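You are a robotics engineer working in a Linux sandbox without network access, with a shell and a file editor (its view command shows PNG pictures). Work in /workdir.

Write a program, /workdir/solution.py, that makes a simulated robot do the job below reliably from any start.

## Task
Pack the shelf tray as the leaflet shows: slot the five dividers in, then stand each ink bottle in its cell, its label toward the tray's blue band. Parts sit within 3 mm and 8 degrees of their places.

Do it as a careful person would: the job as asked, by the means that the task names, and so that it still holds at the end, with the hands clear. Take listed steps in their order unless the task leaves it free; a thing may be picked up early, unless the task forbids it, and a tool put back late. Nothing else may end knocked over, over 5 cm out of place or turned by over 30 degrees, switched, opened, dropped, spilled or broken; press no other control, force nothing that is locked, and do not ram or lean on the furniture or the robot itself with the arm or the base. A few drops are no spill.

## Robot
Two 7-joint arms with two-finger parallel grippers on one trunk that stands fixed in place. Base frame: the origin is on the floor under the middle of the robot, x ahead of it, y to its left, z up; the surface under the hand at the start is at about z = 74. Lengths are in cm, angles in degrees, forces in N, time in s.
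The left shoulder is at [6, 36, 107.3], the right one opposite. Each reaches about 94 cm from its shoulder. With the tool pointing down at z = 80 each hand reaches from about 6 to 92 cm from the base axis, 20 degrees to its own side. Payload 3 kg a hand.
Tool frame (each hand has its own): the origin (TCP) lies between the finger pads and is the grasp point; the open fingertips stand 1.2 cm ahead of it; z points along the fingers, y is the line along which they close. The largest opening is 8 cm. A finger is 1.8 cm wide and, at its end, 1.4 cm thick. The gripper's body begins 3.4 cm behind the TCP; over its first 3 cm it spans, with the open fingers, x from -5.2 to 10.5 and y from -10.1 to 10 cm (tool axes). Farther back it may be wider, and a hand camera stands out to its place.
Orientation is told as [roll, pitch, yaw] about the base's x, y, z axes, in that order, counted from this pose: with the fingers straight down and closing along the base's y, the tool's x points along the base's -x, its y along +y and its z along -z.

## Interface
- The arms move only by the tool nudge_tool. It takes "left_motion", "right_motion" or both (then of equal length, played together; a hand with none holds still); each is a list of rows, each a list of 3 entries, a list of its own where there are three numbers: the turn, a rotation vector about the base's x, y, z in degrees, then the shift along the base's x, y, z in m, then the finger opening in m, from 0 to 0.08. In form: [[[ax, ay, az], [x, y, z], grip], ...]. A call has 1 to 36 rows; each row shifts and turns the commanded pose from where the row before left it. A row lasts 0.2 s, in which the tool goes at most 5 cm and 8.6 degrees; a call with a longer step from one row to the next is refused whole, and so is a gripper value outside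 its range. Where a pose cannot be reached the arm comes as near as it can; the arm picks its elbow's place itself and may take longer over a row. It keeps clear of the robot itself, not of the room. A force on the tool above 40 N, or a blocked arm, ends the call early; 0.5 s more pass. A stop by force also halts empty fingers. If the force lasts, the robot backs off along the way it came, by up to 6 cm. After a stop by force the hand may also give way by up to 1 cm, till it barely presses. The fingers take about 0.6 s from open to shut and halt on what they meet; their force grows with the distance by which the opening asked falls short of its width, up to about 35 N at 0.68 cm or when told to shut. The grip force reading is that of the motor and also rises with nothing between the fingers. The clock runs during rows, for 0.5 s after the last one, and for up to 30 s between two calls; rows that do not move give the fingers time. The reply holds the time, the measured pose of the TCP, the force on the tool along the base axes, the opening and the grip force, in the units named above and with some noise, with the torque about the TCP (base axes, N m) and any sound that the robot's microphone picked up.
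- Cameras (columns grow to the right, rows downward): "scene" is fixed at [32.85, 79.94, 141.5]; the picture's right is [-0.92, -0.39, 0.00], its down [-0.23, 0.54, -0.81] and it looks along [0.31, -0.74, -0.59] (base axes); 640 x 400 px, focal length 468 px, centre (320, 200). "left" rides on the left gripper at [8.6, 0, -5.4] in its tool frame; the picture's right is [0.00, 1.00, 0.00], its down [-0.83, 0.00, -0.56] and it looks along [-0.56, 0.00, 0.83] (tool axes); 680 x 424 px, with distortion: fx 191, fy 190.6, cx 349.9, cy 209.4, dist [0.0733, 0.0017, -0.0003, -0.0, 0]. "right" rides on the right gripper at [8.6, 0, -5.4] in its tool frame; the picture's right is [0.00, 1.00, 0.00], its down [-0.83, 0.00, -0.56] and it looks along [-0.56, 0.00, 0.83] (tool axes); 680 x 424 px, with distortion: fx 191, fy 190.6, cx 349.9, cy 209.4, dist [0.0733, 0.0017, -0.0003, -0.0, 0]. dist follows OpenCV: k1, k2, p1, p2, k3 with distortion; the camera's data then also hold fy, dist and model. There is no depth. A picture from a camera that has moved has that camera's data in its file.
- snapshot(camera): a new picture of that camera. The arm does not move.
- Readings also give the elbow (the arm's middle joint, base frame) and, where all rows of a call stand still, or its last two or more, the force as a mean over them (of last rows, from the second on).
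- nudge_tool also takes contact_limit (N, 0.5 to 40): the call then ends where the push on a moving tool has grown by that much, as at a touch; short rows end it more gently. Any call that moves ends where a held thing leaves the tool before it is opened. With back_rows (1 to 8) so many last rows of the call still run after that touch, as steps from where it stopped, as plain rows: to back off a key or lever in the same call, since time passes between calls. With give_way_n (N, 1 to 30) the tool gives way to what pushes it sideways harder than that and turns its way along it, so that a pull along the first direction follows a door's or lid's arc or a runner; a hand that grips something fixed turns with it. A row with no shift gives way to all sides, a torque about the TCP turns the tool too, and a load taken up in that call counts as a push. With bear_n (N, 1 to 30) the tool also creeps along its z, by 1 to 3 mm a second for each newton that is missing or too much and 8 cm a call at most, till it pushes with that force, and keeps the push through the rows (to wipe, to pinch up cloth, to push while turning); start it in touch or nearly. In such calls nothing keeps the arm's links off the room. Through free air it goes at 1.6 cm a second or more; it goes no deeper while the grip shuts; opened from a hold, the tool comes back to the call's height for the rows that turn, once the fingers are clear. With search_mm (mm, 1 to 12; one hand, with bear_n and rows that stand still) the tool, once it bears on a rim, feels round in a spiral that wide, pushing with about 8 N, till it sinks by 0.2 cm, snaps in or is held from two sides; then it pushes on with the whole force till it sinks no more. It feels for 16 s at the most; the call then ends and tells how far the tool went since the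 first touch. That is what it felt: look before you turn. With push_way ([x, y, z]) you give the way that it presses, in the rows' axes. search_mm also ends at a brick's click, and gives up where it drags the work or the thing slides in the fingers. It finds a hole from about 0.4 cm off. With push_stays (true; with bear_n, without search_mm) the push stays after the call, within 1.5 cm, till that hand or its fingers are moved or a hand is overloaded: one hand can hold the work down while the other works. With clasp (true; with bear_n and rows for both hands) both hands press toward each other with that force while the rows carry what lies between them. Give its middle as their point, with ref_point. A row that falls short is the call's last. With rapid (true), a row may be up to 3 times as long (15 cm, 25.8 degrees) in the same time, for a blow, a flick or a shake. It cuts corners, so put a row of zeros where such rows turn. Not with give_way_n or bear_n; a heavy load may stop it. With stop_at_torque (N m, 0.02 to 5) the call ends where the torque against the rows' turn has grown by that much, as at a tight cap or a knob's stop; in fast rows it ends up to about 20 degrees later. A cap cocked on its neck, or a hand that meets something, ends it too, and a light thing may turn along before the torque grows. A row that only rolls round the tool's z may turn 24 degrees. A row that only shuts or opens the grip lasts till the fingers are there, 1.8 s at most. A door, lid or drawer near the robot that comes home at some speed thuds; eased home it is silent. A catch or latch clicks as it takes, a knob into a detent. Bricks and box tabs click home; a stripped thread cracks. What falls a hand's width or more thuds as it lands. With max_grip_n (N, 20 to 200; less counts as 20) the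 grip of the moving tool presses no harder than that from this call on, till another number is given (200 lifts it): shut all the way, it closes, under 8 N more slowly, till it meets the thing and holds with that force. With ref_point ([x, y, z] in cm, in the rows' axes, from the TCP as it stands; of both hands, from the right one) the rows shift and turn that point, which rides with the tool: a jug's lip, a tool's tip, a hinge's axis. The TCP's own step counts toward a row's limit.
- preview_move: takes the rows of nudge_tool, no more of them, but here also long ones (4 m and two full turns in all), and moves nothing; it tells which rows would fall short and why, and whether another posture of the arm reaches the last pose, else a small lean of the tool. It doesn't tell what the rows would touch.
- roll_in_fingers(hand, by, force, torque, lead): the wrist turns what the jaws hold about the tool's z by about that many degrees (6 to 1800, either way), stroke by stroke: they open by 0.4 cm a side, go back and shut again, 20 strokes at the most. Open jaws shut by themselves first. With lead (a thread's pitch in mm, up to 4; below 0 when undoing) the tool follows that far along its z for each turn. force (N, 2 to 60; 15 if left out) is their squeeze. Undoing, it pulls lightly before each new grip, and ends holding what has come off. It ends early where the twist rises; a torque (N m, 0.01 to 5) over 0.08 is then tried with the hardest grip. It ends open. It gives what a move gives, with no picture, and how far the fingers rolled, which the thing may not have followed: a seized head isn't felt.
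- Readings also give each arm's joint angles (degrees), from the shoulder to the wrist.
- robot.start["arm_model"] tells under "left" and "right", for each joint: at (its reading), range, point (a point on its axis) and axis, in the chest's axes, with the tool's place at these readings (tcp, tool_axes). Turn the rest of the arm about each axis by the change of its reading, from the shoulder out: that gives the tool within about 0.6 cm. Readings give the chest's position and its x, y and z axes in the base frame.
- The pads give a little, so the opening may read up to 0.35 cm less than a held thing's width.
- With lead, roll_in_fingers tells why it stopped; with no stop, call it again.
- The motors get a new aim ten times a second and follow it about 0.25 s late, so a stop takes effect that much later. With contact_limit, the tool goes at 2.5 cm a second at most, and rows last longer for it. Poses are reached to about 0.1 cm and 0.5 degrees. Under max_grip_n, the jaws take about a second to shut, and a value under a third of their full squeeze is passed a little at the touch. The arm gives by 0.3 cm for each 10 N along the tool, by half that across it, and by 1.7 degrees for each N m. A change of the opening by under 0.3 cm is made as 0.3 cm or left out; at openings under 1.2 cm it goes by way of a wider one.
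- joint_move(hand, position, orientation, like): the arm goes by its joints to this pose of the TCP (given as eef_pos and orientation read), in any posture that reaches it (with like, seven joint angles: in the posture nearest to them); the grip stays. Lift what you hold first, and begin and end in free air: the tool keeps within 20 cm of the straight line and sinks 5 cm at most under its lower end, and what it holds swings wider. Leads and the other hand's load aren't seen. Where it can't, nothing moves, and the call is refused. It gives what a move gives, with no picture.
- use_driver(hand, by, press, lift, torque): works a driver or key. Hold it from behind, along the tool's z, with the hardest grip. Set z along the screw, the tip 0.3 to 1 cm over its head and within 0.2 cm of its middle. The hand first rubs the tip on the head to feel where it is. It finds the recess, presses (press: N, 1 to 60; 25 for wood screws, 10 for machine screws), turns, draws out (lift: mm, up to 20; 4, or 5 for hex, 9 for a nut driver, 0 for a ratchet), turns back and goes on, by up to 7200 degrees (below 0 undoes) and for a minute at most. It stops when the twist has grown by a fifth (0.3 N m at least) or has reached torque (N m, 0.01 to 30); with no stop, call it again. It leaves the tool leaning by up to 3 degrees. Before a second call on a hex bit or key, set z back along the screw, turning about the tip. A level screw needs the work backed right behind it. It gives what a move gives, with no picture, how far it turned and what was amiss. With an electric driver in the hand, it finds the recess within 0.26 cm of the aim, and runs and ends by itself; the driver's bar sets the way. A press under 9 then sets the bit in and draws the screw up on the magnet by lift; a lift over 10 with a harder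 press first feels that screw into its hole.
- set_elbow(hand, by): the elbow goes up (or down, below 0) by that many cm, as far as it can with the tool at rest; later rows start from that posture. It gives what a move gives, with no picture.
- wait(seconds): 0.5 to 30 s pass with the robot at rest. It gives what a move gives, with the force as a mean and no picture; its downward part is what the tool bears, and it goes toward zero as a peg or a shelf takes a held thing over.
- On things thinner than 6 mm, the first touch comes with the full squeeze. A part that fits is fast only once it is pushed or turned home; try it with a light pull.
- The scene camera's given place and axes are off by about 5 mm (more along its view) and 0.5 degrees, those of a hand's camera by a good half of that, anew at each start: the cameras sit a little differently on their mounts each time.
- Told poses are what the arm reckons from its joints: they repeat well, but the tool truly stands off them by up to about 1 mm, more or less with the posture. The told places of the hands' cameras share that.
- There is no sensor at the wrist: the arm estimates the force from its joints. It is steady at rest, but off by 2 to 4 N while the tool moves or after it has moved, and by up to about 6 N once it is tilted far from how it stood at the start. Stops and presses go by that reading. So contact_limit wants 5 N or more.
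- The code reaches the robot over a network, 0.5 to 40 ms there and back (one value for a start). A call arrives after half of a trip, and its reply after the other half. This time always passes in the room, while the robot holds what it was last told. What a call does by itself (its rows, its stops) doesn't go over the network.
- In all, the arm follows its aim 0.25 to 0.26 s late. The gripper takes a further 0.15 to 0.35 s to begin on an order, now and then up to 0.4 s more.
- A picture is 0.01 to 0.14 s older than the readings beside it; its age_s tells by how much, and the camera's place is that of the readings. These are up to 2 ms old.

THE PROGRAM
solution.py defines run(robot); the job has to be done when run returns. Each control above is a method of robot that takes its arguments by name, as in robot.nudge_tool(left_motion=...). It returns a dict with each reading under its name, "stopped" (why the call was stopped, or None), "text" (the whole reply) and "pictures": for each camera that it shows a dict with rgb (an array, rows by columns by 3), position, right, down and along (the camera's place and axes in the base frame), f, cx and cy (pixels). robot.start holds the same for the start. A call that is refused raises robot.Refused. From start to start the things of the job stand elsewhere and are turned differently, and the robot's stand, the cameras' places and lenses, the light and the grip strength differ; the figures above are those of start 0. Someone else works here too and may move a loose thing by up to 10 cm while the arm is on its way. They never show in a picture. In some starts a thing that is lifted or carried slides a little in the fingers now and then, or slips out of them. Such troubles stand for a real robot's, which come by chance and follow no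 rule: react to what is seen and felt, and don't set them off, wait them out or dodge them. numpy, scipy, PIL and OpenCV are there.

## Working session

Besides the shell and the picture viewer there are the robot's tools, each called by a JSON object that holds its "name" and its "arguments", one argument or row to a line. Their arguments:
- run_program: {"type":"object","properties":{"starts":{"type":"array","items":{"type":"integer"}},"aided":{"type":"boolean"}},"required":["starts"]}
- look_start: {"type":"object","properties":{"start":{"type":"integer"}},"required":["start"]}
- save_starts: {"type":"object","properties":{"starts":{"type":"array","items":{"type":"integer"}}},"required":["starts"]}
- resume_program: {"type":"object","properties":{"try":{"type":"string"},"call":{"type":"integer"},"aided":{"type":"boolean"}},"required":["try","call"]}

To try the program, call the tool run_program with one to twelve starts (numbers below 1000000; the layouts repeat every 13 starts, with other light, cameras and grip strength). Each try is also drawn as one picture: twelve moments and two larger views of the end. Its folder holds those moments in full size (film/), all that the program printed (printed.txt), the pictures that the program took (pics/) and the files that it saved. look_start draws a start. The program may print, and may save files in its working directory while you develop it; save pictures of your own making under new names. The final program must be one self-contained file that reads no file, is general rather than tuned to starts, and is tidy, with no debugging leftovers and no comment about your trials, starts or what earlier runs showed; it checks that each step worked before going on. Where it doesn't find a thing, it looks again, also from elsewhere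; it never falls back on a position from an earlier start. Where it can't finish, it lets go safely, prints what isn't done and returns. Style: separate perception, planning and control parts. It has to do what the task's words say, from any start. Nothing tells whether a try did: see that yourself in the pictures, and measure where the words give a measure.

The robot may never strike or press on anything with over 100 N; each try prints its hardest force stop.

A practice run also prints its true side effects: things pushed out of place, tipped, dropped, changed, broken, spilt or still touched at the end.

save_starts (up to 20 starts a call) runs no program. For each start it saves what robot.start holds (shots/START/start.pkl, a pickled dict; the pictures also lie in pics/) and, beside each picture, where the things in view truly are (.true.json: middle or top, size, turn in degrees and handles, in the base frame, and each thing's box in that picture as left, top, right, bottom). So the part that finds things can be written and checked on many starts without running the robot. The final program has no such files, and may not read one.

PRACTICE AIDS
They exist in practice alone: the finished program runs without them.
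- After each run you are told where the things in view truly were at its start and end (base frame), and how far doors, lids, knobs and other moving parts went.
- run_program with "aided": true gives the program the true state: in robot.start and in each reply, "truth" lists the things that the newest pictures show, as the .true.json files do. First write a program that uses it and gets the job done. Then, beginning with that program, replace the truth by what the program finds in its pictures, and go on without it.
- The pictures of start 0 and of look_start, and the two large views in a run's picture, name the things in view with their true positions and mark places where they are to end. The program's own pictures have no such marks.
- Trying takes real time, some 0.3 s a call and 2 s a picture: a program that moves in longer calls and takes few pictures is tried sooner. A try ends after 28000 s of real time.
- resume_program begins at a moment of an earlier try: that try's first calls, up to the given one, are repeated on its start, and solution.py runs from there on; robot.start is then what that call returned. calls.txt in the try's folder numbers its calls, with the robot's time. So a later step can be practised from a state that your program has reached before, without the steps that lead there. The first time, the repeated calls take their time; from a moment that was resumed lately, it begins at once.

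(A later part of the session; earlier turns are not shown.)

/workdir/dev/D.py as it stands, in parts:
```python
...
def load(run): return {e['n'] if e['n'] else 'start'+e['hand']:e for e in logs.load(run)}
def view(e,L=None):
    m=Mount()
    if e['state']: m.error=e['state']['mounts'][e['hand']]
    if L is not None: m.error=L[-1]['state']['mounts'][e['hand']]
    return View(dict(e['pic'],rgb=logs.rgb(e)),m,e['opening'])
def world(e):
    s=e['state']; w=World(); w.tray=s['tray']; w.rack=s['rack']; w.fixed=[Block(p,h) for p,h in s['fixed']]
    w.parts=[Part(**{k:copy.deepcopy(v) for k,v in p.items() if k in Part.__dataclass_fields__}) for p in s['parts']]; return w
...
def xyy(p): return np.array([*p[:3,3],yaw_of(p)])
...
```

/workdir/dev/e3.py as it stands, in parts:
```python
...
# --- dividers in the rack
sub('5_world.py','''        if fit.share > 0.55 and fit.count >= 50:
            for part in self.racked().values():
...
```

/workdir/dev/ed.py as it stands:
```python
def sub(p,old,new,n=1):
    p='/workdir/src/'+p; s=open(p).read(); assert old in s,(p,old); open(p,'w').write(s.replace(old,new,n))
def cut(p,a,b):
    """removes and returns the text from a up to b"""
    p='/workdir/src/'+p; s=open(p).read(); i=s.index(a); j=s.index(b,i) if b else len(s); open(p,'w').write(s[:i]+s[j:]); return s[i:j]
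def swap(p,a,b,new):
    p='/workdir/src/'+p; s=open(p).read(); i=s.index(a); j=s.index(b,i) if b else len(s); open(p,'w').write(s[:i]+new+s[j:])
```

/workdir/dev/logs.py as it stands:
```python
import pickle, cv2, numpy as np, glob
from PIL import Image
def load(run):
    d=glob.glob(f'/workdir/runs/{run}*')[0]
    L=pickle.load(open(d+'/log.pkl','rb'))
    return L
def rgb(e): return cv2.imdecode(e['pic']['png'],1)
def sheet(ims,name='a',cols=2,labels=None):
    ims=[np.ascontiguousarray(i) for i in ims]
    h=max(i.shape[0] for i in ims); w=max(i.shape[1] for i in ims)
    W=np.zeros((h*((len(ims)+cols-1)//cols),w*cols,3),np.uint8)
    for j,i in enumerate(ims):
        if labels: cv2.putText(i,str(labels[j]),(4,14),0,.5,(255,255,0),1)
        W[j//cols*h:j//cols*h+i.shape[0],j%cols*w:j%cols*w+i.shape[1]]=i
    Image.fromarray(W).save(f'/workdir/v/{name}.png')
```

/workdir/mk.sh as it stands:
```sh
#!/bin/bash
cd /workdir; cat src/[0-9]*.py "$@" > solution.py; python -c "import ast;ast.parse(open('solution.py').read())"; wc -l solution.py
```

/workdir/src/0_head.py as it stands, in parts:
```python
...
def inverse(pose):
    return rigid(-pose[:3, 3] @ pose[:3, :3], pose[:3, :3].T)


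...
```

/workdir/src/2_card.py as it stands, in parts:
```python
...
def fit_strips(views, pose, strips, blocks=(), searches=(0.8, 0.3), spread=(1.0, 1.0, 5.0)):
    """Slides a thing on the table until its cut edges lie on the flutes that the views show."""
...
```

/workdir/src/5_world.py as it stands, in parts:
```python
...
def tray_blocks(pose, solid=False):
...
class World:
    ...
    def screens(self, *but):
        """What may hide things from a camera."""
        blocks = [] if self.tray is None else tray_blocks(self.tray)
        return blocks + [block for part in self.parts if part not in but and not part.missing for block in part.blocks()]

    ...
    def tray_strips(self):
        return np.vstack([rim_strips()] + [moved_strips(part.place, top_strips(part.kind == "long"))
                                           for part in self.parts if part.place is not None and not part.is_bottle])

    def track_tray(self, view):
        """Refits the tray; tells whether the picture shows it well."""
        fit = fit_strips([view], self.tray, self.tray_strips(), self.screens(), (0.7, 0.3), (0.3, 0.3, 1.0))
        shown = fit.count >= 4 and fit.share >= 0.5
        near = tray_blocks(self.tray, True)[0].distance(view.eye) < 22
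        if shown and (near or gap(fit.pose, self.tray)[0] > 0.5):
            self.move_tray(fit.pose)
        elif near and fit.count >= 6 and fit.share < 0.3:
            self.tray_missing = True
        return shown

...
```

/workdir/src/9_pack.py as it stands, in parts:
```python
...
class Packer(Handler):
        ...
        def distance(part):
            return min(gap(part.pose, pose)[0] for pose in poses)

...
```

View /workdir/v/a.png

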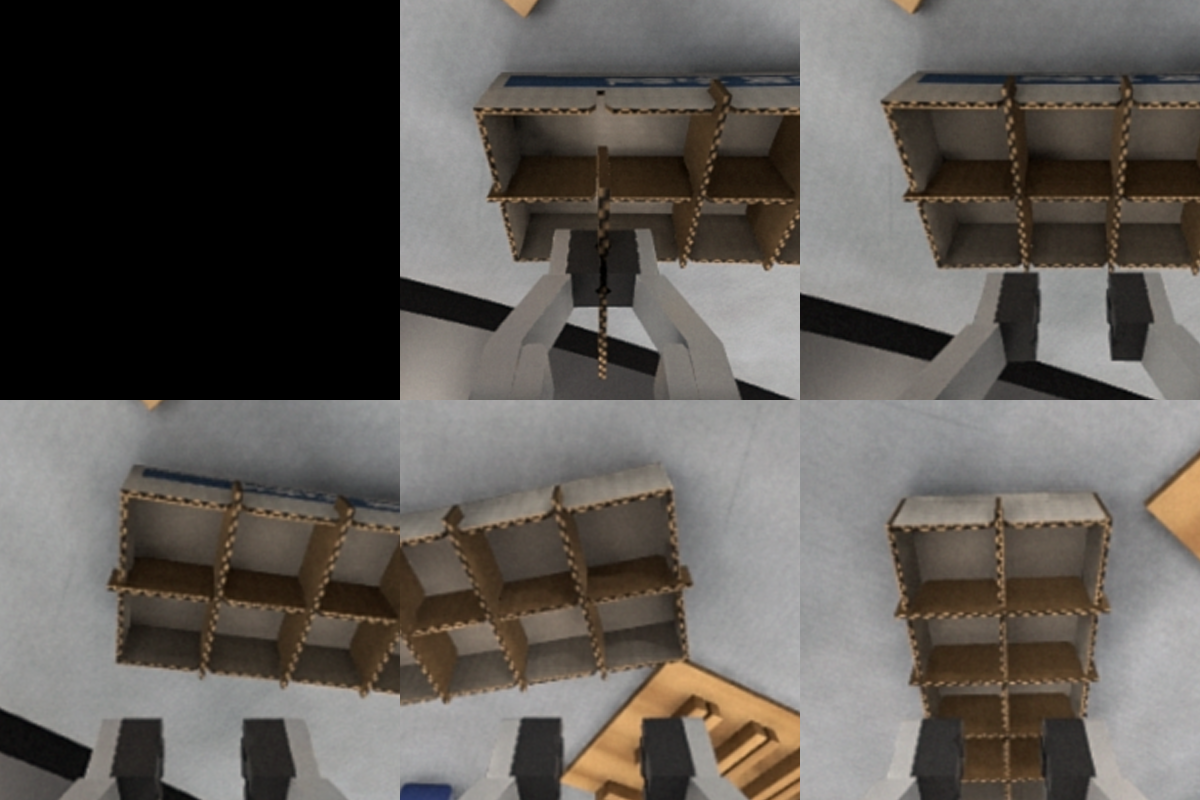

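```bash
cd /workdir && cat src/2_card.py | sed -n 1,125p; cd dev; cat > tr2.py <<'EOF'
from D import *
for run,ns in (('027_start155',(99,104,107,110,112,114,122)),('027_start154',(100,105,107,109,112))):
    L=load(run)
    for n in ns:
        if L[n]['kind']!='snap': continue
        w=world(L[n]); v=view(L[n]); out=[]
        for s,sp in (((0.7,0.3),(0.3,0.3,1.0)),((1.5,0.7,0.3),(1,1,2.0))):
            f=fit_strips([v],w.tray,w.tray_strips(),w.screens(),s,sp); d=inverse(w.tray)@f.pose
            out.append(f"{xyy(d)[[0,1,3]]} {f.share:.2f} {f.count}")
        print(run,n,' | '.join(out))
EOF
python tr2.py
```

```text
# ======================================================================================
# Perception: the tray and the dividers, by the flutes that show on their cut edges
# ======================================================================================

FLUTE_PITCH = 0.765
FLUTES_ASIDE = (-0.08, -0.075)      # the pattern lies off the middle of the card


def strips_along(a, b, pieces):
    """Straight pieces of a cut edge, as rows of middle and half-length vector."""
    a, b = np.array(a, float), np.array(b, float)
    return [(a + (b - a) * (k + 0.5) / pieces, (b - a) / pieces / 2 * 0.86) for k in range(pieces)]


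def rim_strips():
    x, y = TRAY_HALF - CARD / 2
    strips = [strip for side in (-1, 1) for strip in strips_along((-x, side * y, 0), (x, side * y, 0), 5)
              + strips_along((side * x, -y, 0), (side * x, y, 0), 2)]
    return moved_strips(frame(*FLUTES_ASIDE, TRAY_HEIGHT), np.array(strips))


def top_strips(long):
    x = 12.5 if long else 5.0
    return np.array(strips_along((-x, 0, DIVIDER_HEIGHT), (x, 0, DIVIDER_HEIGHT), 5 if long else 2))


def moved_strips(pose, strips):
    return np.stack([apply(pose, strips[:, 0]), strips[:, 1] @ pose[:3, :3].T], 1)


def flute_marks(view, pose, strips, search, blocks=()):
    """Finds each strip's chequered pattern sideways of its place. Also counts the strips that should show."""
    along = np.linspace(-1, 1, 49)
    aside = np.arange(-search - 0.3, search + 0.301, 0.04)
    length = np.linalg.norm(strips[:, 1], axis=1)
    normal = np.cross([0, 0, 1], strips[:, 1]) / length[:, None]
    line = strips[:, None, 0] + along[None, :, None] * strips[:, None, 1]
    seen = view.sees(apply(pose, line) + [0, 0, 0.05], blocks)
    patch = view.colours(apply(pose, line[:, None] + aside[None, :, None, None] * normal[:, None, None]))
    red = patch[..., 0]
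    contrast = red / (red.mean((1, 2), keepdims=True) + 0.15)
    weight = ndimage.gaussian_filter1d(seen * 1.0, 2, axis=1, mode="constant") * seen
    weight /= weight.sum(1, keepdims=True) + 1e-9
    contrast -= (contrast * weight[:, None]).sum(2, keepdims=True)

    def amplitude(pitch):
        wave = np.exp(2j * np.pi * along * length[:, None] / pitch) * weight
        return np.abs((contrast * wave[:, None]).sum(2))

    strength = amplitude(FLUTE_PITCH)
    clutter = (amplitude(FLUTE_PITCH * 1.6) + amplitude(FLUTE_PITCH * 0.7)) / 2
    strength = ndimage.gaussian_filter1d(strength, 2.0, axis=1)
    rows = np.arange(len(strips))
    best = strength[:, 6:-6].argmax(1) + 6
    low, peak, high = (strength[rows, best + k] for k in (-1, 0, 1))
    offset = aside[best] + 0.04 * np.clip((high - low) / (2 * (2 * peak - low - high) + 1e-9), -1, 1)
    middle = (line * weight[..., None]).sum(1)
    found_at = apply(pose, middle + offset[:, None] * normal)
    pixels = view.project(found_at)
    way = view.project(found_at + 0.1 * (strips[:, 1] / length[:, None]) @ pose[:3, :3].T) - pixels
    normals = way[:, ::-1] * [1, -1] / (np.linalg.norm(way, axis=1, keepdims=True) + 1e-9)
    across = np.abs(((view.project(found_at + 0.1 * normal @ pose[:3, :3].T) - pixels) * normals).sum(1))
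    expected = (seen.mean(1) > 0.55) & (np.minimum(across, np.linalg.norm(way, axis=1)) > 0.55)
    clutter = ndimage.uniform_filter1d(clutter, 7, axis=1)[rows, best]
    found = (seen.mean(1) > 0.55) & (peak > 0.008) & (peak > 2.5 * clutter) & (peak >= np.maximum(low, high))
    sigma = 0.12 + 0.6 * clutter / (peak + 1e-9) + 0.01 * across * 10
    marks = Marks(view, middle[found], pixels[found], normals[found], sigma[found])
    return marks, (found | expected).sum()


def fit_strips(views, pose, strips, blocks=(), searches=(0.8, 0.3), spread=(1.0, 1.0, 5.0)):
    """Slides a thing on the table until its cut edges lie on the flutes that the views show."""
    x = np.zeros(3)
    for search in searches:
        hits = [flute_marks(view, shifted(pose, x), strips, search, blocks) for view in views]

        def misses(x):
            return np.concatenate([marks.misses(shifted(pose, x)) for marks, _ in hits])

        x = solve(misses, x, spread, rounds=6)
    count = sum(count for _, count in hits)
    return Fit(shifted(pose, x), (np.abs(misses(x)) < 5).sum() / max(2, count), count)


def calibrate(views, pose, strips, blocks=()):
    """Finds the error of one camera's mount, and the tray's pose, from views taken with the hand turned."""
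    mount = views[0].mount
    x = np.zeros(9)

    def misses(x):
        mount.error = shifted(np.eye(4), x[3:])
        return np.concatenate([marks.misses(shifted(pose, x[:3])) for marks in hits])

    for search in (1.0, 0.5, 0.25):
        hits = [flute_marks(view, shifted(pose, x[:3]), strips, search, blocks)[0] for view in views]
        x = solve(misses, x, (1, 1, 3, 0.3, 0.3, 0.3, 0.3, 0.3, 0.3), rounds=6)
        agreeing = (np.abs(misses(x)) < 4).sum()
    return Fit(shifted(pose, x[:3]), agreeing / (len(views) * len(strips)), agreeing)


def divider_half(kind):
    return LONG_HALF if kind == "long" else SHORT_HALF


def divider_blocks(pose, kind):
    half = divider_half(kind)
    return [Block(pose @ frame(z=DIVIDER_HEIGHT / 2), (half - EAR_LENGTH, CARD / 2, DIVIDER_HEIGHT / 2)),
            Block(pose @ frame(z=DIVIDER_HEIGHT - EAR_HEIGHT / 2), (half, CARD / 2, EAR_HEIGHT / 2))]


@dataclass
class Hold:
    """A part's pose in the tool's frame, where the camera can't follow it."""
    pose: np.ndarray

    def measure(self, views):
        return True


def flutes_shift(view, kind, pose):
    """How far along itself a held divider is from a pose in the tool's frame: its flutes stop at its ends and slots."""
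    half, step = divider_half(kind), 0.04
    xs, ys = np.arange(-half - 3, half + 3, step), np.arange(-0.26, 0.27, 0.02)
    points = apply(pose, grid(xs, ys, (DIVIDER_HEIGHT,))).reshape(len(xs), len(ys), 3)
027_start155 99 [-0.07 -0.06 -0.04] 0.95 21 | [-0.07 -0.06 -0.03] 0.95 21
027_start155 104 [ 0.16  0.01 -0.04] 0.42 26 | [-0.97 -0.01 -0.21] 0.96 25
027_start155 107 [-0.    0.   -0.08] 0.33 27 | [-0.98 -0.01 -0.28] 1.00 27
027_start155 110 [-0.    0.04 -0.11] 0.37 27 | [-0.98  0.06 -0.23] 0.93 27
027_start155 112 [-0.02  0.05 -0.26] 0.46 13 | [-0.94  0.06 -0.42] 0.93 15
027_start155 114 [-0.02  0.09 -0.3 ] 0.45 11 | [-0.94  0.08 -0.53] 0.92 12
027_start155 122 [ 0.    0.01 -0.04] 0.38 24 | [-0.96 -0.01 -0.21] 0.96 24
027_start154 100 [-0.02  0.01  0.12] 0.91 23 | [-0.02  0.01  0.12] 0.91 23
027_start154 105 [ 0.01 -0.01  0.41] 0.28 25 | [ 0.96 -0.03  0.22] 0.92 25
027_start154 107 [ 0.01 -0.01  0.09] 0.22 27 | [ 0.96 -0.02  0.08] 0.93 27
027_start154 109 [ 0.03 -0.01  0.04] 0.33 27 | [0.97 0.   0.03] 0.93 27
027_start154 112 [ 0.88 -0.01  0.14] 0.60 15 | [ 1.02 -0.01  0.18] 0.78 18
```

```bash
cd /workdir/dev; cat > tr3.py <<'EOF'
from D import *
import os
rows=[]
for d in sorted(glob.glob('/workdir/runs/02[2567]_*/log.pkl'))[int(sys.argv[1])::2]:
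    run=os.path.basename(os.path.dirname(d)); L=load(run)
    for n,e in L.items():
        if not isinstance(n,int) or n<38 or e['kind']!='snap' or not e['tag'].endswith('look'): continue
        w=world(e)
        if w.tray is None or tray_blocks(w.tray,True)[0].distance(e['pic']['position'])>30: continue
        v=view(e); a=fit_strips([v],w.tray,w.tray_strips(),w.screens(),(0.7,0.3),(0.3,0.3,1.0))
        b=fit_strips([v],w.tray,w.tray_strips(),w.screens(),(1.5,0.7,0.3),(1,1,2.0)) if a.share<0.8 and a.count>=4 else a
        nd=sum(p.place is not None for p in w.parts)
        rows.append((run,n,e['tag'],nd,xyy(inverse(w.tray)@a.pose)[[0,1,3]],a.share,a.count,xyy(inverse(w.tray)@b.pose)[[0,1,3]],b.share,b.count))
pickle.dump(rows,open(f'/tmp/tr{sys.argv[1]}.pkl','wb'))
EOF
(python tr3.py 0 & python tr3.py 1; wait); python - <<'EOF'
import pickle,numpy as np
np.set_printoptions(suppress=True,precision=2)
R=pickle.load(open('/tmp/tr0.pkl','rb'))+pickle.load(open('/tmp/tr1.pkl','rb')); print(len(R))
for r in R:
    if r[8]>r[5]+0.12 and np.linalg.norm(r[7][:2]-r[4][:2])>0.25: print(r[0][4:],r[1],r[2][-22:],r[3],r[4],'%.2f %d'%r[5:7],r[7],'%.2f %d'%r[8:10])
for name,sel in (('long',lambda k:k==1),('short',lambda k:2<=k<=5),('bottle',lambda k:k>5)):
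    s=np.array([r[7] if r[8]>r[5]+0.2 else r[4] for r in R if r[2]=='pack>look' and sel(r[3]) and r[8]>0.5])
    print(name,len(s),'x',np.percentile(abs(s[:,0]),[50,90,98,100]),'y',np.percentile(abs(s[:,1]),[50,90,98,100]))
EOF
```

```text
1940
start155 104 pack>look 5 [ 0.16  0.01 -0.04] 0.42 26 [-0.97 -0.01 -0.21] 0.96 25
start155 107 pack>inspect>look 5 [-0.    0.   -0.08] 0.33 27 [-0.98 -0.01 -0.28] 1.00 27
start155 110 pack>inspect>look 5 [-0.    0.04 -0.11] 0.37 27 [-0.98  0.06 -0.23] 0.93 27
start155 112 pack>inspect>look 5 [-0.02  0.05 -0.26] 0.46 13 [-0.94  0.06 -0.42] 0.93 15
start155 114 cate>search_round>look 4 [-0.02  0.09 -0.3 ] 0.45 11 [-0.94  0.08 -0.53] 0.92 12
start155 116 cate>search_round>look 4 [ 0.04  0.03 -0.19] 0.45 20 [-0.99  0.   -0.23] 0.89 19
start155 118 cate>search_round>look 4 [ 0.01  0.02 -0.07] 0.36 25 [-0.99  0.04 -0.19] 0.92 25
start155 120 cate>search_round>look 4 [-0.    0.01 -0.08] 0.36 25 [-0.96 -0.02 -0.21] 0.96 25
start155 122 r>take>hover_over>look 4 [ 0.    0.01 -0.04] 0.38 24 [-0.96 -0.01 -0.21] 0.96 24
start154 105 pack>look 5 [ 0.01 -0.01  0.41] 0.28 25 [ 0.96 -0.03  0.22] 0.92 25
start154 107 pack>inspect>look 5 [ 0.01 -0.01  0.09] 0.22 27 [ 0.96 -0.02  0.08] 0.93 27
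start154 109 pack>inspect>look 5 [ 0.03 -0.01  0.04] 0.33 27 [0.97 0.   0.03] 0.93 27
start154 251 pack>look 14 [ 0.02 -0.    0.15] 0.75 4 [ 0.02 -0.32  0.12] 1.00 4
long 39 x [0.05 0.12 0.28 0.29] y [0.04 0.1  0.36 0.61]
short 157 x [0.06 0.15 0.74 0.97] y [0.04 0.11 0.2  0.27]
bottle 386 x [0.02 0.06 0.12 0.2 ] y [0.02 0.07 0.14 0.32]
```

```bash
cd /workdir && python - <<'EOF'
import sys; sys.path.insert(0,'dev')
from ed import *
sub('5_world.py','''        fit = fit_strips([view], self.tray, self.tray_strips(), self.screens(), (0.7, 0.3), (0.3, 0.3, 1.0))
''','''        strips, screens = self.tray_strips(), self.screens()
        fit = fit_strips([view], self.tray, strips, screens, (0.7, 0.3), (0.3, 0.3, 1.0))
        if fit.share < 0.7 and fit.count >= 6:
            wider = fit_strips([view], self.tray, strips, screens, (1.5, 0.7, 0.3), (1.0, 1.0, 2.0))
            if wider.share > fit.share + 0.25 and wider.count >= 8:
                fit = wider
''')
EOF
./mk.sh dev/tail.py
```

```text
2810 solution.py
```

{"name": "run_program", "arguments": {
  "starts": [156,157,158,159,160,161,162,163,164,165,167,168]
}}

```text
start 156: the program ran to its end; ended at 479 s after 270 calls; force stops 0; side effects: none; picture: runs/028_start156/film.png
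truly, at the start (base frame, cm): shelf tray middle [59.3, 4.2, 76.0], turned -83.0 degrees; long divider middle [78.9, 36.9, 76.6], turned -72.0 degrees; short divider middle [67.6, 41.2, 76.6], turned 18.0 degrees; short divider middle [69.2, 35.9, 76.6], turned 18.0 degrees; short divider middle [70.9, 30.7, 76.6], turned 18.0 degrees; short divider middle [72.6, 25.5, 76.6], turned 18.0 degrees; red ink bottle middle [75.2, -21.5, 77.9], turned -103.0 degrees; red ink bottle middle [62.4, -16.3, 77.9], turned -10.0 degrees; orange ink bottle middle [75.8, 9.6, 77.9], turned 108.0 degrees; orange ink bottle middle [60.9, -24.7, 77.9], turned -79.0 degrees; green ink bottle middle [73.2, -13.3, 77.9], turned -37.0 degrees; green ink bottle middle [57.0, -38.9, 77.9], turned -81.0 degrees; blue ink bottle middle [83.8, -25.7, 77.9], turned -29.0 degrees; blue ink bottle middle [40.6, -25.6, 77.9], turned 84.0 degrees; purple ink bottle middle [70.5, -29.4, 77.9], turned -99.0 degrees; purple ink bottle middle [43.2, -0.4, 77.9], turned -149.0 degrees
truly, at the end (base frame, cm): shelf tray middle [59.2, 4.7, 76.0], turned -84.0 degrees; long divider middle [59.1, 4.7, 76.2], turned -84.0 degrees; short divider middle [58.3, 12.2, 76.2], turned 6.0 degrees; short divider middle [58.9, 7.2, 76.2], turned 6.0 degrees; short divider middle [59.4, 2.2, 76.2], turned 6.0 degrees; short divider middle [59.9, -2.8, 76.2], turned 6.0 degrees; red ink bottle middle [60.6, 14.9, 78.3], turned -84.0 degrees; red ink bottle middle [55.5, 14.4, 78.3], turned -85.0 degrees; orange ink bottle middle [56.1, 9.6, 78.3], turned -84.0 degrees; orange ink bottle middle [61.0, 10.0, 78.3], turned -83.0 degrees; green ink bottle middle [56.6, 4.4, 78.3], turned -85.0 degrees; green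 ink bottle middle [61.7, 4.9, 78.3], turned -84.0 degrees; blue ink bottle middle [62.1, -0.1, 78.3], turned -84.0 degrees; blue ink bottle middle [57.1, -0.5, 78.3], turned -83.0 degrees; purple ink bottle middle [62.8, -5.0, 78.3], turned -84.0 degrees; purple ink bottle middle [57.7, -5.5, 78.3], turned -84.0 degrees

start 157: the program ran to its end; ended at 508 s after 285 calls; force stops 0; side effects: none; picture: runs/028_start157/film.png
truly, at the start (base frame, cm): shelf tray middle [68.1, 4.5, 76.0], turned -171.0 degrees; long divider middle [72.6, 26.7, 76.6], turned -113.0 degrees; short divider middle [66.8, 37.3, 76.6], turned -23.0 degrees; short divider middle [64.7, 32.2, 76.6], turned -23.0 degrees; short divider middle [62.5, 27.2, 76.6], turned -23.0 degrees; short divider middle [60.4, 22.1, 76.6], turned -23.0 degrees; red ink bottle middle [82.0, -21.1, 77.9], turned 5.0 degrees; red ink bottle middle [69.2, -38.8, 77.9], turned 120.0 degrees; orange ink bottle middle [55.7, -23.2, 77.9], turned -92.0 degrees; orange ink bottle middle [67.5, -18.4, 77.9], turned -103.0 degrees; green ink bottle middle [40.9, -18.1, 77.9], turned 19.0 degrees; green ink bottle middle [50.1, -51.3, 77.9], turned 56.0 degrees; blue ink bottle middle [54.1, -13.4, 77.9], turned -177.0 degrees; blue ink bottle middle [78.1, -10.0, 77.9], turned 154.0 degrees; purple ink bottle middle [58.2, -49.6, 77.9], turned 95.0 degrees; purple ink bottle middle [93.4, -32.4, 77.9], turned -62.0 degrees
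truly, at the end (base frame, cm): shelf tray middle [68.1, 4.5, 76.0], turned -170.0 degrees; long divider middle [68.1, 4.5, 76.2], turned 10.0 degrees; short divider middle [75.5, 5.8, 76.2], turned -80.0 degrees; short divider middle [70.6, 5.0, 76.2], turned -80.0 degrees; short divider middle [65.6, 4.1, 76.2], turned -80.0 degrees; short divider middle [60.7, 3.2, 76.2], turned -80.0 degrees; red ink bottle middle [77.6, 8.6, 78.3], turned -170.0 degrees; red ink bottle middle [78.4, 3.7, 78.3], turned -171.0 degrees; orange ink bottle middle [72.6, 7.7, 78.3], turned -170.0 degrees; orange ink bottle middle [73.4, 3.0, 78.3], turned -170.0 degrees; green ink bottle middle [67.8, 7.0, 78.3], turned -169.0 degrees; green ink bottle middle [68.7, 2.0, 78.3], turned -170.0 degrees; blue ink bottle middle [63.6, 1.3, 78.3], turned -169.0 degrees; blue ink bottle middle [62.7, 6.1, 78.3], turned -171.0 degrees; purple ink bottle middle [58.7, 0.3, 78.3], turned -170.0 degrees; purple ink bottle middle [57.8, 5.3, 78.3], turned -169.0 degrees

start 158: the program ran to its end; ended at 486 s after 269 calls; force stops 0; side effects: none; picture: runs/028_start158/film.png
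truly, at the start (base frame, cm): shelf tray middle [52.9, 9.7, 76.0], turned -9.0 degrees; long divider middle [67.4, 39.1, 76.6], turned -61.0 degrees; short divider middle [55.5, 41.0, 76.6], turned 29.0 degrees; short divider middle [58.2, 36.2, 76.6], turned 29.0 degrees; short divider middle [60.8, 31.4, 76.6], turned 29.0 degrees; short divider middle [63.5, 26.6, 76.6], turned 29.0 degrees; red ink bottle middle [50.3, -17.2, 77.9], turned -163.0 degrees; red ink bottle middle [90.8, -31.2, 77.9], turned 56.0 degrees; orange ink bottle middle [82.6, -10.8, 77.9], turned -41.0 degrees; orange ink bottle middle [67.5, -27.0, 77.9], turned 52.0 degrees; green ink bottle middle [74.5, 2.4, 77.9], turned -162.0 degrees; green ink bottle middle [82.9, -22.1, 77.9], turned -30.0 degrees; blue ink bottle middle [68.0, -5.5, 77.9], turned -64.0 degrees; blue ink bottle middle [41.4, -34.7, 77.9], turned 84.0 degrees; purple ink bottle middle [46.1, -8.0, 77.9], turned -2.0 degrees; purple ink bottle middle [73.6, -17.5, 77.9], turned -105.0 degrees
truly, at the end (base frame, cm): shelf tray middle [52.9, 9.8, 76.0], turned -8.0 degrees; long divider middle [52.9, 9.8, 76.2], turned -8.0 degrees; short divider middle [45.5, 10.9, 76.2], turned -98.0 degrees; short divider middle [50.5, 10.1, 76.2], turned -98.0 degrees; short divider middle [55.4, 9.5, 76.2], turned -98.0 degrees; short divider middle [60.4, 8.7, 76.2], turned -98.0 degrees; red ink bottle middle [43.3, 13.6, 78.3], turned -8.0 degrees; red ink bottle middle [42.7, 8.6, 78.3], turned -7.0 degrees; orange ink bottle middle [47.7, 8.0, 78.3], turned -8.0 degrees; orange ink bottle middle [48.4, 12.9, 78.3], turned -9.0 degrees; green ink bottle middle [53.3, 12.3, 78.3], turned -8.0 degrees; green ink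 bottle middle [52.7, 7.3, 78.3], turned -8.0 degrees; blue ink bottle middle [58.4, 11.5, 78.3], turned -7.0 degrees; blue ink bottle middle [57.6, 6.6, 78.3], turned -9.0 degrees; purple ink bottle middle [62.5, 5.9, 78.3], turned -7.0 degrees; purple ink bottle middle [63.2, 10.9, 78.3], turned -8.0 degrees

start 159: the program ran to its end; ended at 486 s after 264 calls; force stops 0; side effects: none; picture: runs/028_start159/film.png
truly, at the start (base frame, cm): shelf tray middle [75.8, 4.7, 76.0], turned -89.0 degrees; long divider middle [77.7, 37.3, 76.6], turned -117.0 degrees; short divider middle [72.6, 48.3, 76.6], turned -27.0 degrees; short divider middle [70.1, 43.4, 76.6], turned -27.0 degrees; short divider middle [67.6, 38.5, 76.6], turned -27.0 degrees; short divider middle [65.1, 33.6, 76.6], turned -27.0 degrees; red ink bottle middle [68.9, -36.8, 77.9], turned -27.0 degrees; red ink bottle middle [51.3, -7.6, 77.9], turned 131.0 degrees; orange ink bottle middle [87.4, 8.9, 77.9], turned -84.0 degrees; orange ink bottle middle [62.6, -13.8, 77.9], turned 27.0 degrees; green ink bottle middle [89.2, -15.0, 77.9], turned 61.0 degrees; green ink bottle middle [69.6, -28.8, 77.9], turned 56.0 degrees; blue ink bottle middle [55.7, -23.1, 77.9], turned 173.0 degrees; blue ink bottle middle [84.5, -37.8, 77.9], turned 62.0 degrees; purple ink bottle middle [60.3, 3.6, 77.9], turned 65.0 degrees; purple ink bottle middle [81.6, -25.4, 77.9], turned 65.0 degrees
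truly, at the end (base frame, cm): shelf tray middle [76.1, 5.2, 76.0], turned -90.0 degrees; long divider middle [76.1, 5.2, 76.2], turned -90.0 degrees; short divider middle [76.1, 12.7, 76.2], turned 0.0 degrees; short divider middle [76.1, 7.7, 76.2], turned 0.0 degrees; short divider middle [76.1, 2.8, 76.2], turned 0.0 degrees; short divider middle [76.2, -2.3, 76.2], turned 1.0 degrees; red ink bottle middle [73.5, 15.3, 78.3], turned -91.0 degrees; red ink bottle middle [78.5, 15.3, 78.3], turned -89.0 degrees; orange ink bottle middle [73.5, 10.2, 78.3], turned -90.0 degrees; orange ink bottle middle [78.6, 10.3, 78.3], turned -90.0 degrees; green ink bottle middle [73.6, 5.1, 78.3], turned -89.0 degrees; green ink bottle middle [78.6, 5.3, 78.3], turned -89.0 degrees; blue ink bottle middle [78.6, 0.2, 78.3], turned -86.0 degrees; blue ink bottle middle [73.6, 0.2, 78.3], turned -89.0 degrees; purple ink bottle middle [78.8, -4.7, 78.3], turned -88.0 degrees; purple ink bottle middle [73.7, -4.8, 78.3], turned -89.0 degrees

start 160: the program ran to its end; ended at 487 s after 284 calls; force stops 0; side effects: none; picture: runs/028_start160/film.png
truly, at the start (base frame, cm): shelf tray middle [55.5, 13.1, 76.0], turned 99.0 degrees; long divider middle [83.2, 49.0, 76.6], turned -61.0 degrees; short divider middle [71.3, 51.0, 76.6], turned 29.0 degrees; short divider middle [73.9, 46.2, 76.6], turned 29.0 degrees; short divider middle [76.6, 41.4, 76.6], turned 29.0 degrees; short divider middle [79.2, 36.6, 76.6], turned 29.0 degrees; red ink bottle middle [88.8, -14.5, 77.9], turned 160.0 degrees; red ink bottle middle [81.2, -5.7, 77.9], turned -3.0 degrees; orange ink bottle middle [73.7, 25.8, 77.9], turned 3.0 degrees; orange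 ink bottle middle [58.9, -15.2, 77.9], turned 97.0 degrees; green ink bottle middle [84.5, 20.7, 77.9], turned 145.0 degrees; green ink bottle middle [72.0, -19.7, 77.9], turned -171.0 degrees; blue ink bottle middle [77.1, 8.8, 77.9], turned -179.0 degrees; blue ink bottle middle [69.1, -30.8, 77.9], turned 63.0 degrees; purple ink bottle middle [81.3, -13.8, 77.9], turned 143.0 degrees; purple ink bottle middle [60.9, -7.1, 77.9], turned 72.0 degrees
truly, at the end (base frame, cm): shelf tray middle [55.7, 13.8, 76.0], turned 99.0 degrees; long divider middle [55.6, 13.8, 76.2], turned -81.0 degrees; short divider middle [56.8, 6.4, 76.2], turned 9.0 degrees; short divider middle [56.0, 11.3, 76.2], turned 9.0 degrees; short divider middle [55.3, 16.2, 76.2], turned 9.0 degrees; short divider middle [54.5, 21.2, 76.2], turned 9.0 degrees; red ink bottle middle [59.5, 4.4, 78.3], turned 100.0 degrees; red ink bottle middle [54.7, 3.5, 78.3], turned 99.0 degrees; orange ink bottle middle [58.9, 9.3, 78.3], turned 99.0 degrees; orange ink bottle middle [54.0, 8.4, 78.3], turned 99.0 degrees; green ink bottle middle [53.1, 13.5, 78.3], turned 99.0 degrees; green ink bottle middle [58.1, 14.2, 78.3], turned 99.0 degrees; blue ink bottle middle [52.4, 18.4, 78.3], turned 98.0 degrees; blue ink bottle middle [57.5, 19.1, 78.3], turned 98.0 degrees; purple ink bottle middle [56.5, 24.1, 78.3], turned 99.0 degrees; purple ink bottle middle [51.8, 23.2, 78.3], turned 98.0 degrees

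start 161: the program ran to its end; ended at 512 s after 293 calls; force stops 0; side effects: none; picture: runs/028_start161/film.png
truly, at the start (base frame, cm): shelf tray middle [75.0, -0.2, 76.0], turned -176.0 degrees; long divider middle [84.2, 31.1, 76.6], turned -100.0 degrees; short divider middle [76.2, 40.2, 76.6], turned -10.0 degrees; short divider middle [75.2, 34.8, 76.6], turned -10.0 degrees; short divider middle [74.2, 29.4, 76.6], turned -10.0 degrees; short divider middle [73.3, 24.0, 76.6], turned -10.0 degrees; red ink bottle middle [80.2, -35.3, 77.9], turned -89.0 degrees; red ink bottle middle [91.5, -28.5, 77.9], turned 138.0 degrees; orange ink bottle middle [75.7, -14.6, 77.9], turned -39.0 degrees; orange ink bottle middle [60.5, -11.8, 77.9], turned -90.0 degrees; green ink bottle middle [52.7, -16.6, 77.9], turned 95.0 degrees; green ink bottle middle [45.1, -23.8, 77.9], turned 61.0 degrees; blue ink bottle middle [54.6, -0.7, 77.9], turned -143.0 degrees; blue ink bottle middle [84.3, -45.2, 77.9], turned 139.0 degrees; purple ink bottle middle [81.2, -24.9, 77.9], turned -126.0 degrees; purple ink bottle middle [51.0, -38.5, 77.9], turned -1.0 degrees
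truly, at the end (base frame, cm): shelf tray middle [73.7, 0.4, 76.0], turned -176.0 degrees; long divider middle [73.7, 0.3, 76.2], turned 4.0 degrees; short divider middle [81.2, 0.8, 76.2], turned -86.0 degrees; short divider middle [76.2, 0.5, 76.2], turned -86.0 degrees; short divider middle [71.2, 0.2, 76.2], turned -86.0 degrees; short divider middle [66.2, -0.2, 76.2], turned -86.0 degrees; red ink bottle middle [83.9, -1.5, 78.3], turned -175.0 degrees; red ink bottle middle [83.5, 3.5, 78.3], turned -177.0 degrees; orange ink bottle middle [78.6, 3.1, 78.3], turned -176.0 degrees; orange ink bottle middle [78.9, -1.8, 78.3], turned -177.0 degrees; green ink bottle middle [73.6, 2.8, 78.3], turned -175.0 degrees; green ink bottle middle [74.0, -2.2, 78.3], turned -176.0 degrees; blue ink bottle middle [68.9, -2.5, 78.3], turned -175.0 degrees; blue ink bottle middle [68.5, 2.6, 78.3], turned -177.0 degrees; purple ink bottle middle [63.9, -2.9, 78.3], turned -176.0 degrees; purple ink bottle middle [63.6, 2.2, 78.3], turned -176.0 degrees

start 162: the program ran to its end; ended at 538 s after 297 calls; force stops 0; side effects: none; picture: runs/028_start162/film.png
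truly, at the start (base frame, cm): shelf tray middle [50.0, 10.0, 76.0], turned -17.0 degrees; long divider middle [73.0, 33.1, 76.6], turned -115.0 degrees; short divider middle [67.6, 43.9, 76.6], turned -25.0 degrees; short divider middle [65.3, 38.9, 76.6], turned -25.0 degrees; short divider middle [62.9, 34.0, 76.6], turned -25.0 degrees; short divider middle [60.5, 29.0, 76.6], turned -25.0 degrees; red ink bottle middle [85.3, -28.3, 77.9], turned 148.0 degrees; red ink bottle middle [75.3, -34.2, 77.9], turned -36.0 degrees; orange ink bottle middle [81.7, 7.6, 77.9], turned -124.0 degrees; orange ink bottle middle [66.3, -3.7, 77.9], turned 108.0 degrees; green ink bottle middle [72.5, -11.5, 77.9], turned -97.0 degrees; green ink bottle middle [63.0, -27.1, 77.9], turned -25.0 degrees; blue ink bottle middle [57.5, -14.1, 77.9], turned 103.0 degrees; blue ink bottle middle [81.0, -10.5, 77.9], turned -47.0 degrees; purple ink bottle middle [71.2, 12.1, 77.9], turned 108.0 degrees; purple ink bottle middle [54.5, -3.4, 77.9], turned 134.0 degrees
truly, at the end (base frame, cm): shelf tray middle [50.2, 9.9, 76.0], turned -19.0 degrees; long divider middle [50.2, 9.9, 76.2], turned -19.0 degrees; short divider middle [43.1, 12.3, 76.2], turned -109.0 degrees; short divider middle [47.8, 10.7, 76.2], turned -109.0 degrees; short divider middle [52.5, 9.0, 76.2], turned -109.0 degrees; short divider middle [57.3, 7.5, 76.2], turned -109.0 degrees; red ink bottle middle [40.1, 10.6, 78.3], turned -18.0 degrees; red ink bottle middle [41.6, 15.4, 78.3], turned -19.0 degrees; orange ink bottle middle [44.7, 9.0, 78.3], turned -18.0 degrees; orange ink bottle middle [46.2, 13.8, 78.3], turned -20.0 degrees; green ink bottle middle [51.1, 12.3, 78.3], turned -19.0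 degrees; green ink bottle middle [49.5, 7.5, 78.3], turned -19.0 degrees; blue ink bottle middle [55.7, 10.7, 78.3], turned -19.0 degrees; blue ink bottle middle [54.1, 5.9, 78.3], turned -18.0 degrees; purple ink bottle middle [58.8, 4.4, 78.3], turned -20.0 degrees; purple ink bottle middle [60.5, 8.9, 78.3], turned -19.0 degrees

start 163: the program ran to its end; ended at 472 s after 268 calls; force stops 0; side effects: none; picture: runs/028_start163/film.png
truly, at the start (base frame, cm): shelf tray middle [60.8, 5.1, 76.0], turned -85.0 degrees; long divider middle [63.7, 42.7, 76.6], turned -59.0 degrees; short divider middle [51.7, 44.2, 76.6], turned 31.0 degrees; short divider middle [54.6, 39.5, 76.6], turned 31.0 degrees; short divider middle [57.4, 34.8, 76.6], turned 31.0 degrees; short divider middle [60.3, 30.1, 76.6], turned 31.0 degrees; red ink bottle middle [73.8, -15.8, 77.9], turned 15.0 degrees; red ink bottle middle [79.9, 4.6, 77.9], turned -111.0 degrees; orange ink bottle middle [49.3, 5.3, 77.9], turned -156.0 degrees; orange ink bottle middle [45.7, -7.0, 77.9], turned 161.0 degrees; green ink bottle middle [61.0, -14.3, 77.9], turned 164.0 degrees; green ink bottle middle [62.0, -21.5, 77.9], turned -70.0 degrees; blue ink bottle middle [80.4, -24.2, 77.9], turned 93.0 degrees; blue ink bottle middle [47.8, -41.7, 77.9], turned -59.0 degrees; purple ink bottle middle [80.9, -40.2, 77.9], turned -32.0 degrees; purple ink bottle middle [72.7, -24.1, 77.9], turned 55.0 degrees
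truly, at the end (base frame, cm): shelf tray middle [60.9, 5.1, 76.0], turned -85.0 degrees; long divider middle [60.9, 5.0, 76.2], turned -85.0 degrees; short divider middle [60.3, 12.5, 76.2], turned 5.0 degrees; short divider middle [60.7, 7.6, 76.2], turned 5.0 degrees; short divider middle [61.1, 2.6, 76.2], turned -175.0 degrees; short divider middle [61.5, -2.4, 76.2], turned 5.0 degrees; red ink bottle middle [62.5, 15.4, 78.3], turned -85.0 degrees; red ink bottle middle [57.4, 14.8, 78.3], turned -85.0 degrees; orange ink bottle middle [63.0, 10.3, 78.3], turned -85.0 degrees; orange ink bottle middle [57.9, 9.7, 78.3], turned -86.0 degrees; green ink bottle middle [58.3, 4.8, 78.3], turned -85.0 degrees; green ink bottle middle [63.4, 5.3, 78.3], turned -85.0 degrees; blue ink bottle middle [58.9, 0.0, 78.3], turned -86.0 degrees; blue ink bottle middle [63.8, 0.3, 78.3], turned -85.0 degrees; purple ink bottle middle [64.1, -4.7, 78.3], turned -84.0 degrees; purple ink bottle middle [59.2, -5.0, 78.3], turned -85.0 degrees

start 164: the program ran to its end; ended at 437 s after 249 calls; force stops 0; side effects: none; picture: runs/028_start164/film.png
truly, at the start (base frame, cm): shelf tray middle [60.3, 7.2, 76.0], turned -154.0 degrees; long divider middle [78.0, 39.7, 76.6], turned -114.0 degrees; short divider middle [72.4, 50.5, 76.6], turned -24.0 degrees; short divider middle [70.1, 45.4, 76.6], turned -24.0 degrees; short divider middle [67.9, 40.4, 76.6], turned -24.0 degrees; short divider middle [65.6, 35.4, 76.6], turned -24.0 degrees; red ink bottle middle [74.2, 22.4, 77.9], turned -19.0 degrees; red ink bottle middle [71.7, -19.0, 77.9], turned 146.0 degrees; orange ink bottle middle [80.4, 5.3, 77.9], turned -170.0 degrees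; orange ink bottle middle [77.3, -8.1, 77.9], turned 123.0 degrees; green ink bottle middle [86.5, -11.2, 77.9], turned -48.0 degrees; green ink bottle middle [89.8, -18.8, 77.9], turned -104.0 degrees; blue ink bottle middle [72.0, -27.3, 77.9], turned 137.0 degrees; blue ink bottle middle [76.0, -36.2, 77.9], turned -129.0 degrees; purple ink bottle middle [48.2, -8.1, 77.9], turned 15.0 degrees; purple ink bottle middle [66.2, -36.3, 77.9], turned -99.0 degrees
truly, at the end (base frame, cm): shelf tray middle [60.8, 7.5, 76.0], turned -154.0 degrees; long divider middle [60.8, 7.5, 76.2], turned -154.0 degrees; short divider middle [67.6, 10.8, 76.2], turned -64.0 degrees; short divider middle [63.0, 8.6, 76.2], turned -64.0 degrees; short divider middle [58.5, 6.4, 76.2], turned -64.0 degrees; short divider middle [54.0, 4.2, 76.2], turned -64.0 degrees; red ink bottle middle [71.0, 9.6, 78.3], turned -154.0 degrees; red ink bottle middle [68.8, 14.1, 78.3], turned -155.0 degrees; orange ink bottle middle [66.5, 7.5, 78.3], turned -152.0 degrees; orange ink bottle middle [64.3, 11.9, 78.3], turned -154.0 degrees; green ink bottle middle [61.9, 5.2, 78.3], turned -155.0 degrees; green ink bottle middle [59.7, 9.8, 78.3], turned -155.0 degrees; blue ink bottle middle [55.3, 7.5, 78.3], turned -153.0 degrees; blue ink bottle middle [57.4, 3.0, 78.3], turned -154.0 degrees; purple ink bottle middle [50.7, 5.4, 78.3], turned -154.0 degrees; purple ink bottle middle [52.9, 0.8, 78.3], turned -154.0 degrees

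start 165: the program ran to its end; ended at 588 s after 323 calls; force stops 0; side effects: none; picture: runs/028_start165/film.png
truly, at the start (base frame, cm): shelf tray middle [57.1, 5.7, 76.0], turned 175.0 degrees; long divider middle [70.5, 30.7, 76.6], turned -103.0 degrees; short divider middle [63.0, 40.2, 76.6], turned -13.0 degrees; short divider middle [61.7, 34.9, 76.6], turned -13.0 degrees; short divider middle [60.4, 29.5, 76.6], turned -13.0 degrees; short divider middle [59.2, 24.2, 76.6], turned -13.0 degrees; red ink bottle middle [45.7, -16.7, 77.9], turned 144.0 degrees; red ink bottle middle [60.9, -25.7, 77.9], turned 71.0 degrees; orange ink bottle middle [55.7, -12.4, 77.9], turned 81.0 degrees; orange ink bottle middle [78.1, -2.2, 77.9], turned -108.0 degrees; green ink bottle middle [68.2, -36.2, 77.9], turned 151.0 degrees; green ink bottle middle [79.1, -26.2, 77.9], turned 77.0 degrees; blue ink bottle middle [80.5, -18.5, 77.9], turned 138.0 degrees; blue ink bottle middle [90.2, -27.0, 77.9], turned 25.0 degrees; purple ink bottle middle [93.5, -38.7, 77.9], turned 41.0 degrees; purple ink bottle middle [78.7, -35.3, 77.9], turned -103.0 degrees
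truly, at the end (base frame, cm): shelf tray middle [57.7, 5.6, 76.0], turned 175.0 degrees; long divider middle [57.7, 5.6, 76.2], turned -5.0 degrees; short divider middle [65.1, 5.0, 76.2], turned -95.0 degrees; short divider middle [60.1, 5.5, 76.2], turned -95.0 degrees; short divider middle [55.1, 5.8, 76.2], turned -95.0 degrees; short divider middle [50.2, 6.2, 76.2], turned -95.0 degrees; red ink bottle middle [67.5, 2.4, 78.3], turned 176.0 degrees; red ink bottle middle [67.8, 7.4, 78.3], turned 174.0 degrees; orange ink bottle middle [62.5, 2.6, 78.3], turned 175.0 degrees; orange ink bottle middle [62.9, 7.7, 78.3], turned 175.0 degrees; green ink bottle middle [57.9, 8.1, 78.3], turned 176.0 degrees; green ink bottle middle [57.5, 3.2, 78.3], turned 174.0 degrees; blue ink bottle middle [52.5, 3.6, 78.3], turned 176.0 degrees; blue ink bottle middle [52.8, 8.6, 78.3], turned 176.0 degrees; purple ink bottle middle [47.9, 9.0, 78.3], turned 177.0 degrees; purple ink bottle middle [47.7, 4.0, 78.3], turned 175.0 degrees

start 167: the program ran to its end; ended at 509 s after 281 calls; force stops 0; side effects: none; picture: runs/028_start167/film.png
truly, at the start (base frame, cm): shelf tray middle [65.0, 8.8, 76.0], turned 3.0 degrees; long divider middle [76.3, 32.4, 76.6], turned -114.0 degrees; short divider middle [70.7, 43.2, 76.6], turned -24.0 degrees; short divider middle [68.5, 38.2, 76.6], turned -24.0 degrees; short divider middle [66.2, 33.2, 76.6], turned -24.0 degrees; short divider middle [63.9, 28.2, 76.6], turned -24.0 degrees; red ink bottle middle [72.2, -22.3, 77.9], turned -81.0 degrees; red ink bottle middle [49.6, -13.3, 77.9], turned -57.0 degrees; orange ink bottle middle [45.3, 5.0, 77.9], turned 155.0 degrees; orange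 ink bottle middle [73.1, -11.4, 77.9], turned 110.0 degrees; green ink bottle middle [84.1, 12.5, 77.9], turned -132.0 degrees; green ink bottle middle [67.1, -37.0, 77.9], turned -3.0 degrees; blue ink bottle middle [85.2, -23.6, 77.9], turned 107.0 degrees; blue ink bottle middle [61.2, -5.1, 77.9], turned -140.0 degrees; purple ink bottle middle [82.7, -7.9, 77.9], turned 138.0 degrees; purple ink bottle middle [50.2, -30.5, 77.9], turned 121.0 degrees
truly, at the end (base frame, cm): shelf tray middle [65.4, 8.8, 76.0], turned 3.0 degrees; long divider middle [65.4, 8.8, 76.2], turned 3.0 degrees; short divider middle [57.9, 8.4, 76.2], turned -88.0 degrees; short divider middle [62.9, 8.6, 76.2], turned -87.0 degrees; short divider middle [67.9, 8.8, 76.2], turned -87.0 degrees; short divider middle [72.9, 9.1, 76.2], turned -87.0 degrees; red ink bottle middle [55.4, 5.8, 78.3], turned 3.0 degrees; red ink bottle middle [55.4, 10.9, 78.3], turned 2.0 degrees; orange ink bottle middle [60.5, 6.1, 78.3], turned 4.0 degrees; orange ink bottle middle [60.2, 11.1, 78.3], turned 3.0 degrees; green ink bottle middle [65.4, 6.4, 78.3], turned 3.0 degrees; green ink bottle middle [65.3, 11.4, 78.3], turned 3.0 degrees; blue ink bottle middle [70.6, 6.5, 78.3], turned 3.0 degrees; blue ink bottle middle [70.2, 11.5, 78.3], turned 2.0 degrees; purple ink bottle middle [75.5, 6.8, 78.3], turned 1.0 degrees; purple ink bottle middle [75.2, 11.7, 78.3], turned 2.0 degrees

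start 168: the program ran to its end; ended at 483 s after 258 calls; force stops 0; side effects: none; picture: runs/028_start168/film.png
truly, at the start (base frame, cm): shelf tray middle [48.0, 3.2, 76.0], turned 122.0 degrees; long divider middle [63.1, 32.1, 76.6], turned -100.0 degrees; short divider middle [55.1, 41.1, 76.6], turned -10.0 degrees; short divider middle [54.1, 35.7, 76.6], turned -10.0 degrees; short divider middle [53.1, 30.3, 76.6], turned -10.0 degrees; short divider middle [52.1, 24.9, 76.6], turned -10.0 degrees; red ink bottle middle [75.5, -20.0, 77.9], turned 59.0 degrees; red ink bottle middle [53.3, -18.7, 77.9], turned -180.0 degrees; orange ink bottle middle [72.6, -7.8, 77.9], turned 108.0 degrees; orange ink bottle middle [84.3, -29.1, 77.9], turned 98.0 degrees; green ink bottle middle [72.9, 0.1, 77.9], turned 77.0 degrees; green ink bottle middle [61.6, -31.7, 77.9], turned -91.0 degrees; blue ink bottle middle [68.9, 8.0, 77.9], turned -76.0 degrees; blue ink bottle middle [64.0, -20.1, 77.9], turned 173.0 degrees; purple ink bottle middle [91.3, -19.3, 77.9], turned -165.0 degrees; purple ink bottle middle [66.1, -39.4, 77.9], turned 104.0 degrees
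truly, at the end (base frame, cm): shelf tray middle [47.8, 3.3, 76.0], turned 122.0 degrees; long divider middle [47.8, 3.2, 76.2], turned -58.0 degrees; short divider middle [51.8, -3.1, 76.2], turned -148.0 degrees; short divider middle [49.1, 1.1, 76.2], turned -148.0 degrees; short divider middle [46.4, 5.4, 76.2], turned -148.0 degrees; short divider middle [43.8, 9.6, 76.2], turned -148.0 degrees; red ink bottle middle [55.2, -3.9, 78.3], turned 123.0 degrees; red ink bottle middle [51.0, -6.6, 78.3], turned 122.0 degrees; orange ink bottle middle [48.4, -2.3, 78.3], turned 122.0 degrees; orange ink bottle middle [52.6, 0.4, 78.3], turned 122.0 degrees; green ink bottle middle [45.7, 1.9, 78.3], turned 122.0 degrees; green ink bottle middle [50.0, 4.5, 78.3], turned 122.0 degrees; blue ink bottle middle [47.3, 8.8, 78.3], turned 122.0 degrees; blue ink bottle middle [43.0, 6.1, 78.3], turned 122.0 degrees; purple ink bottle middle [44.7, 13.0, 78.3], turned 121.0 degrees; purple ink bottle middle [40.4, 10.3, 78.3], turned 122.0 degrees
```

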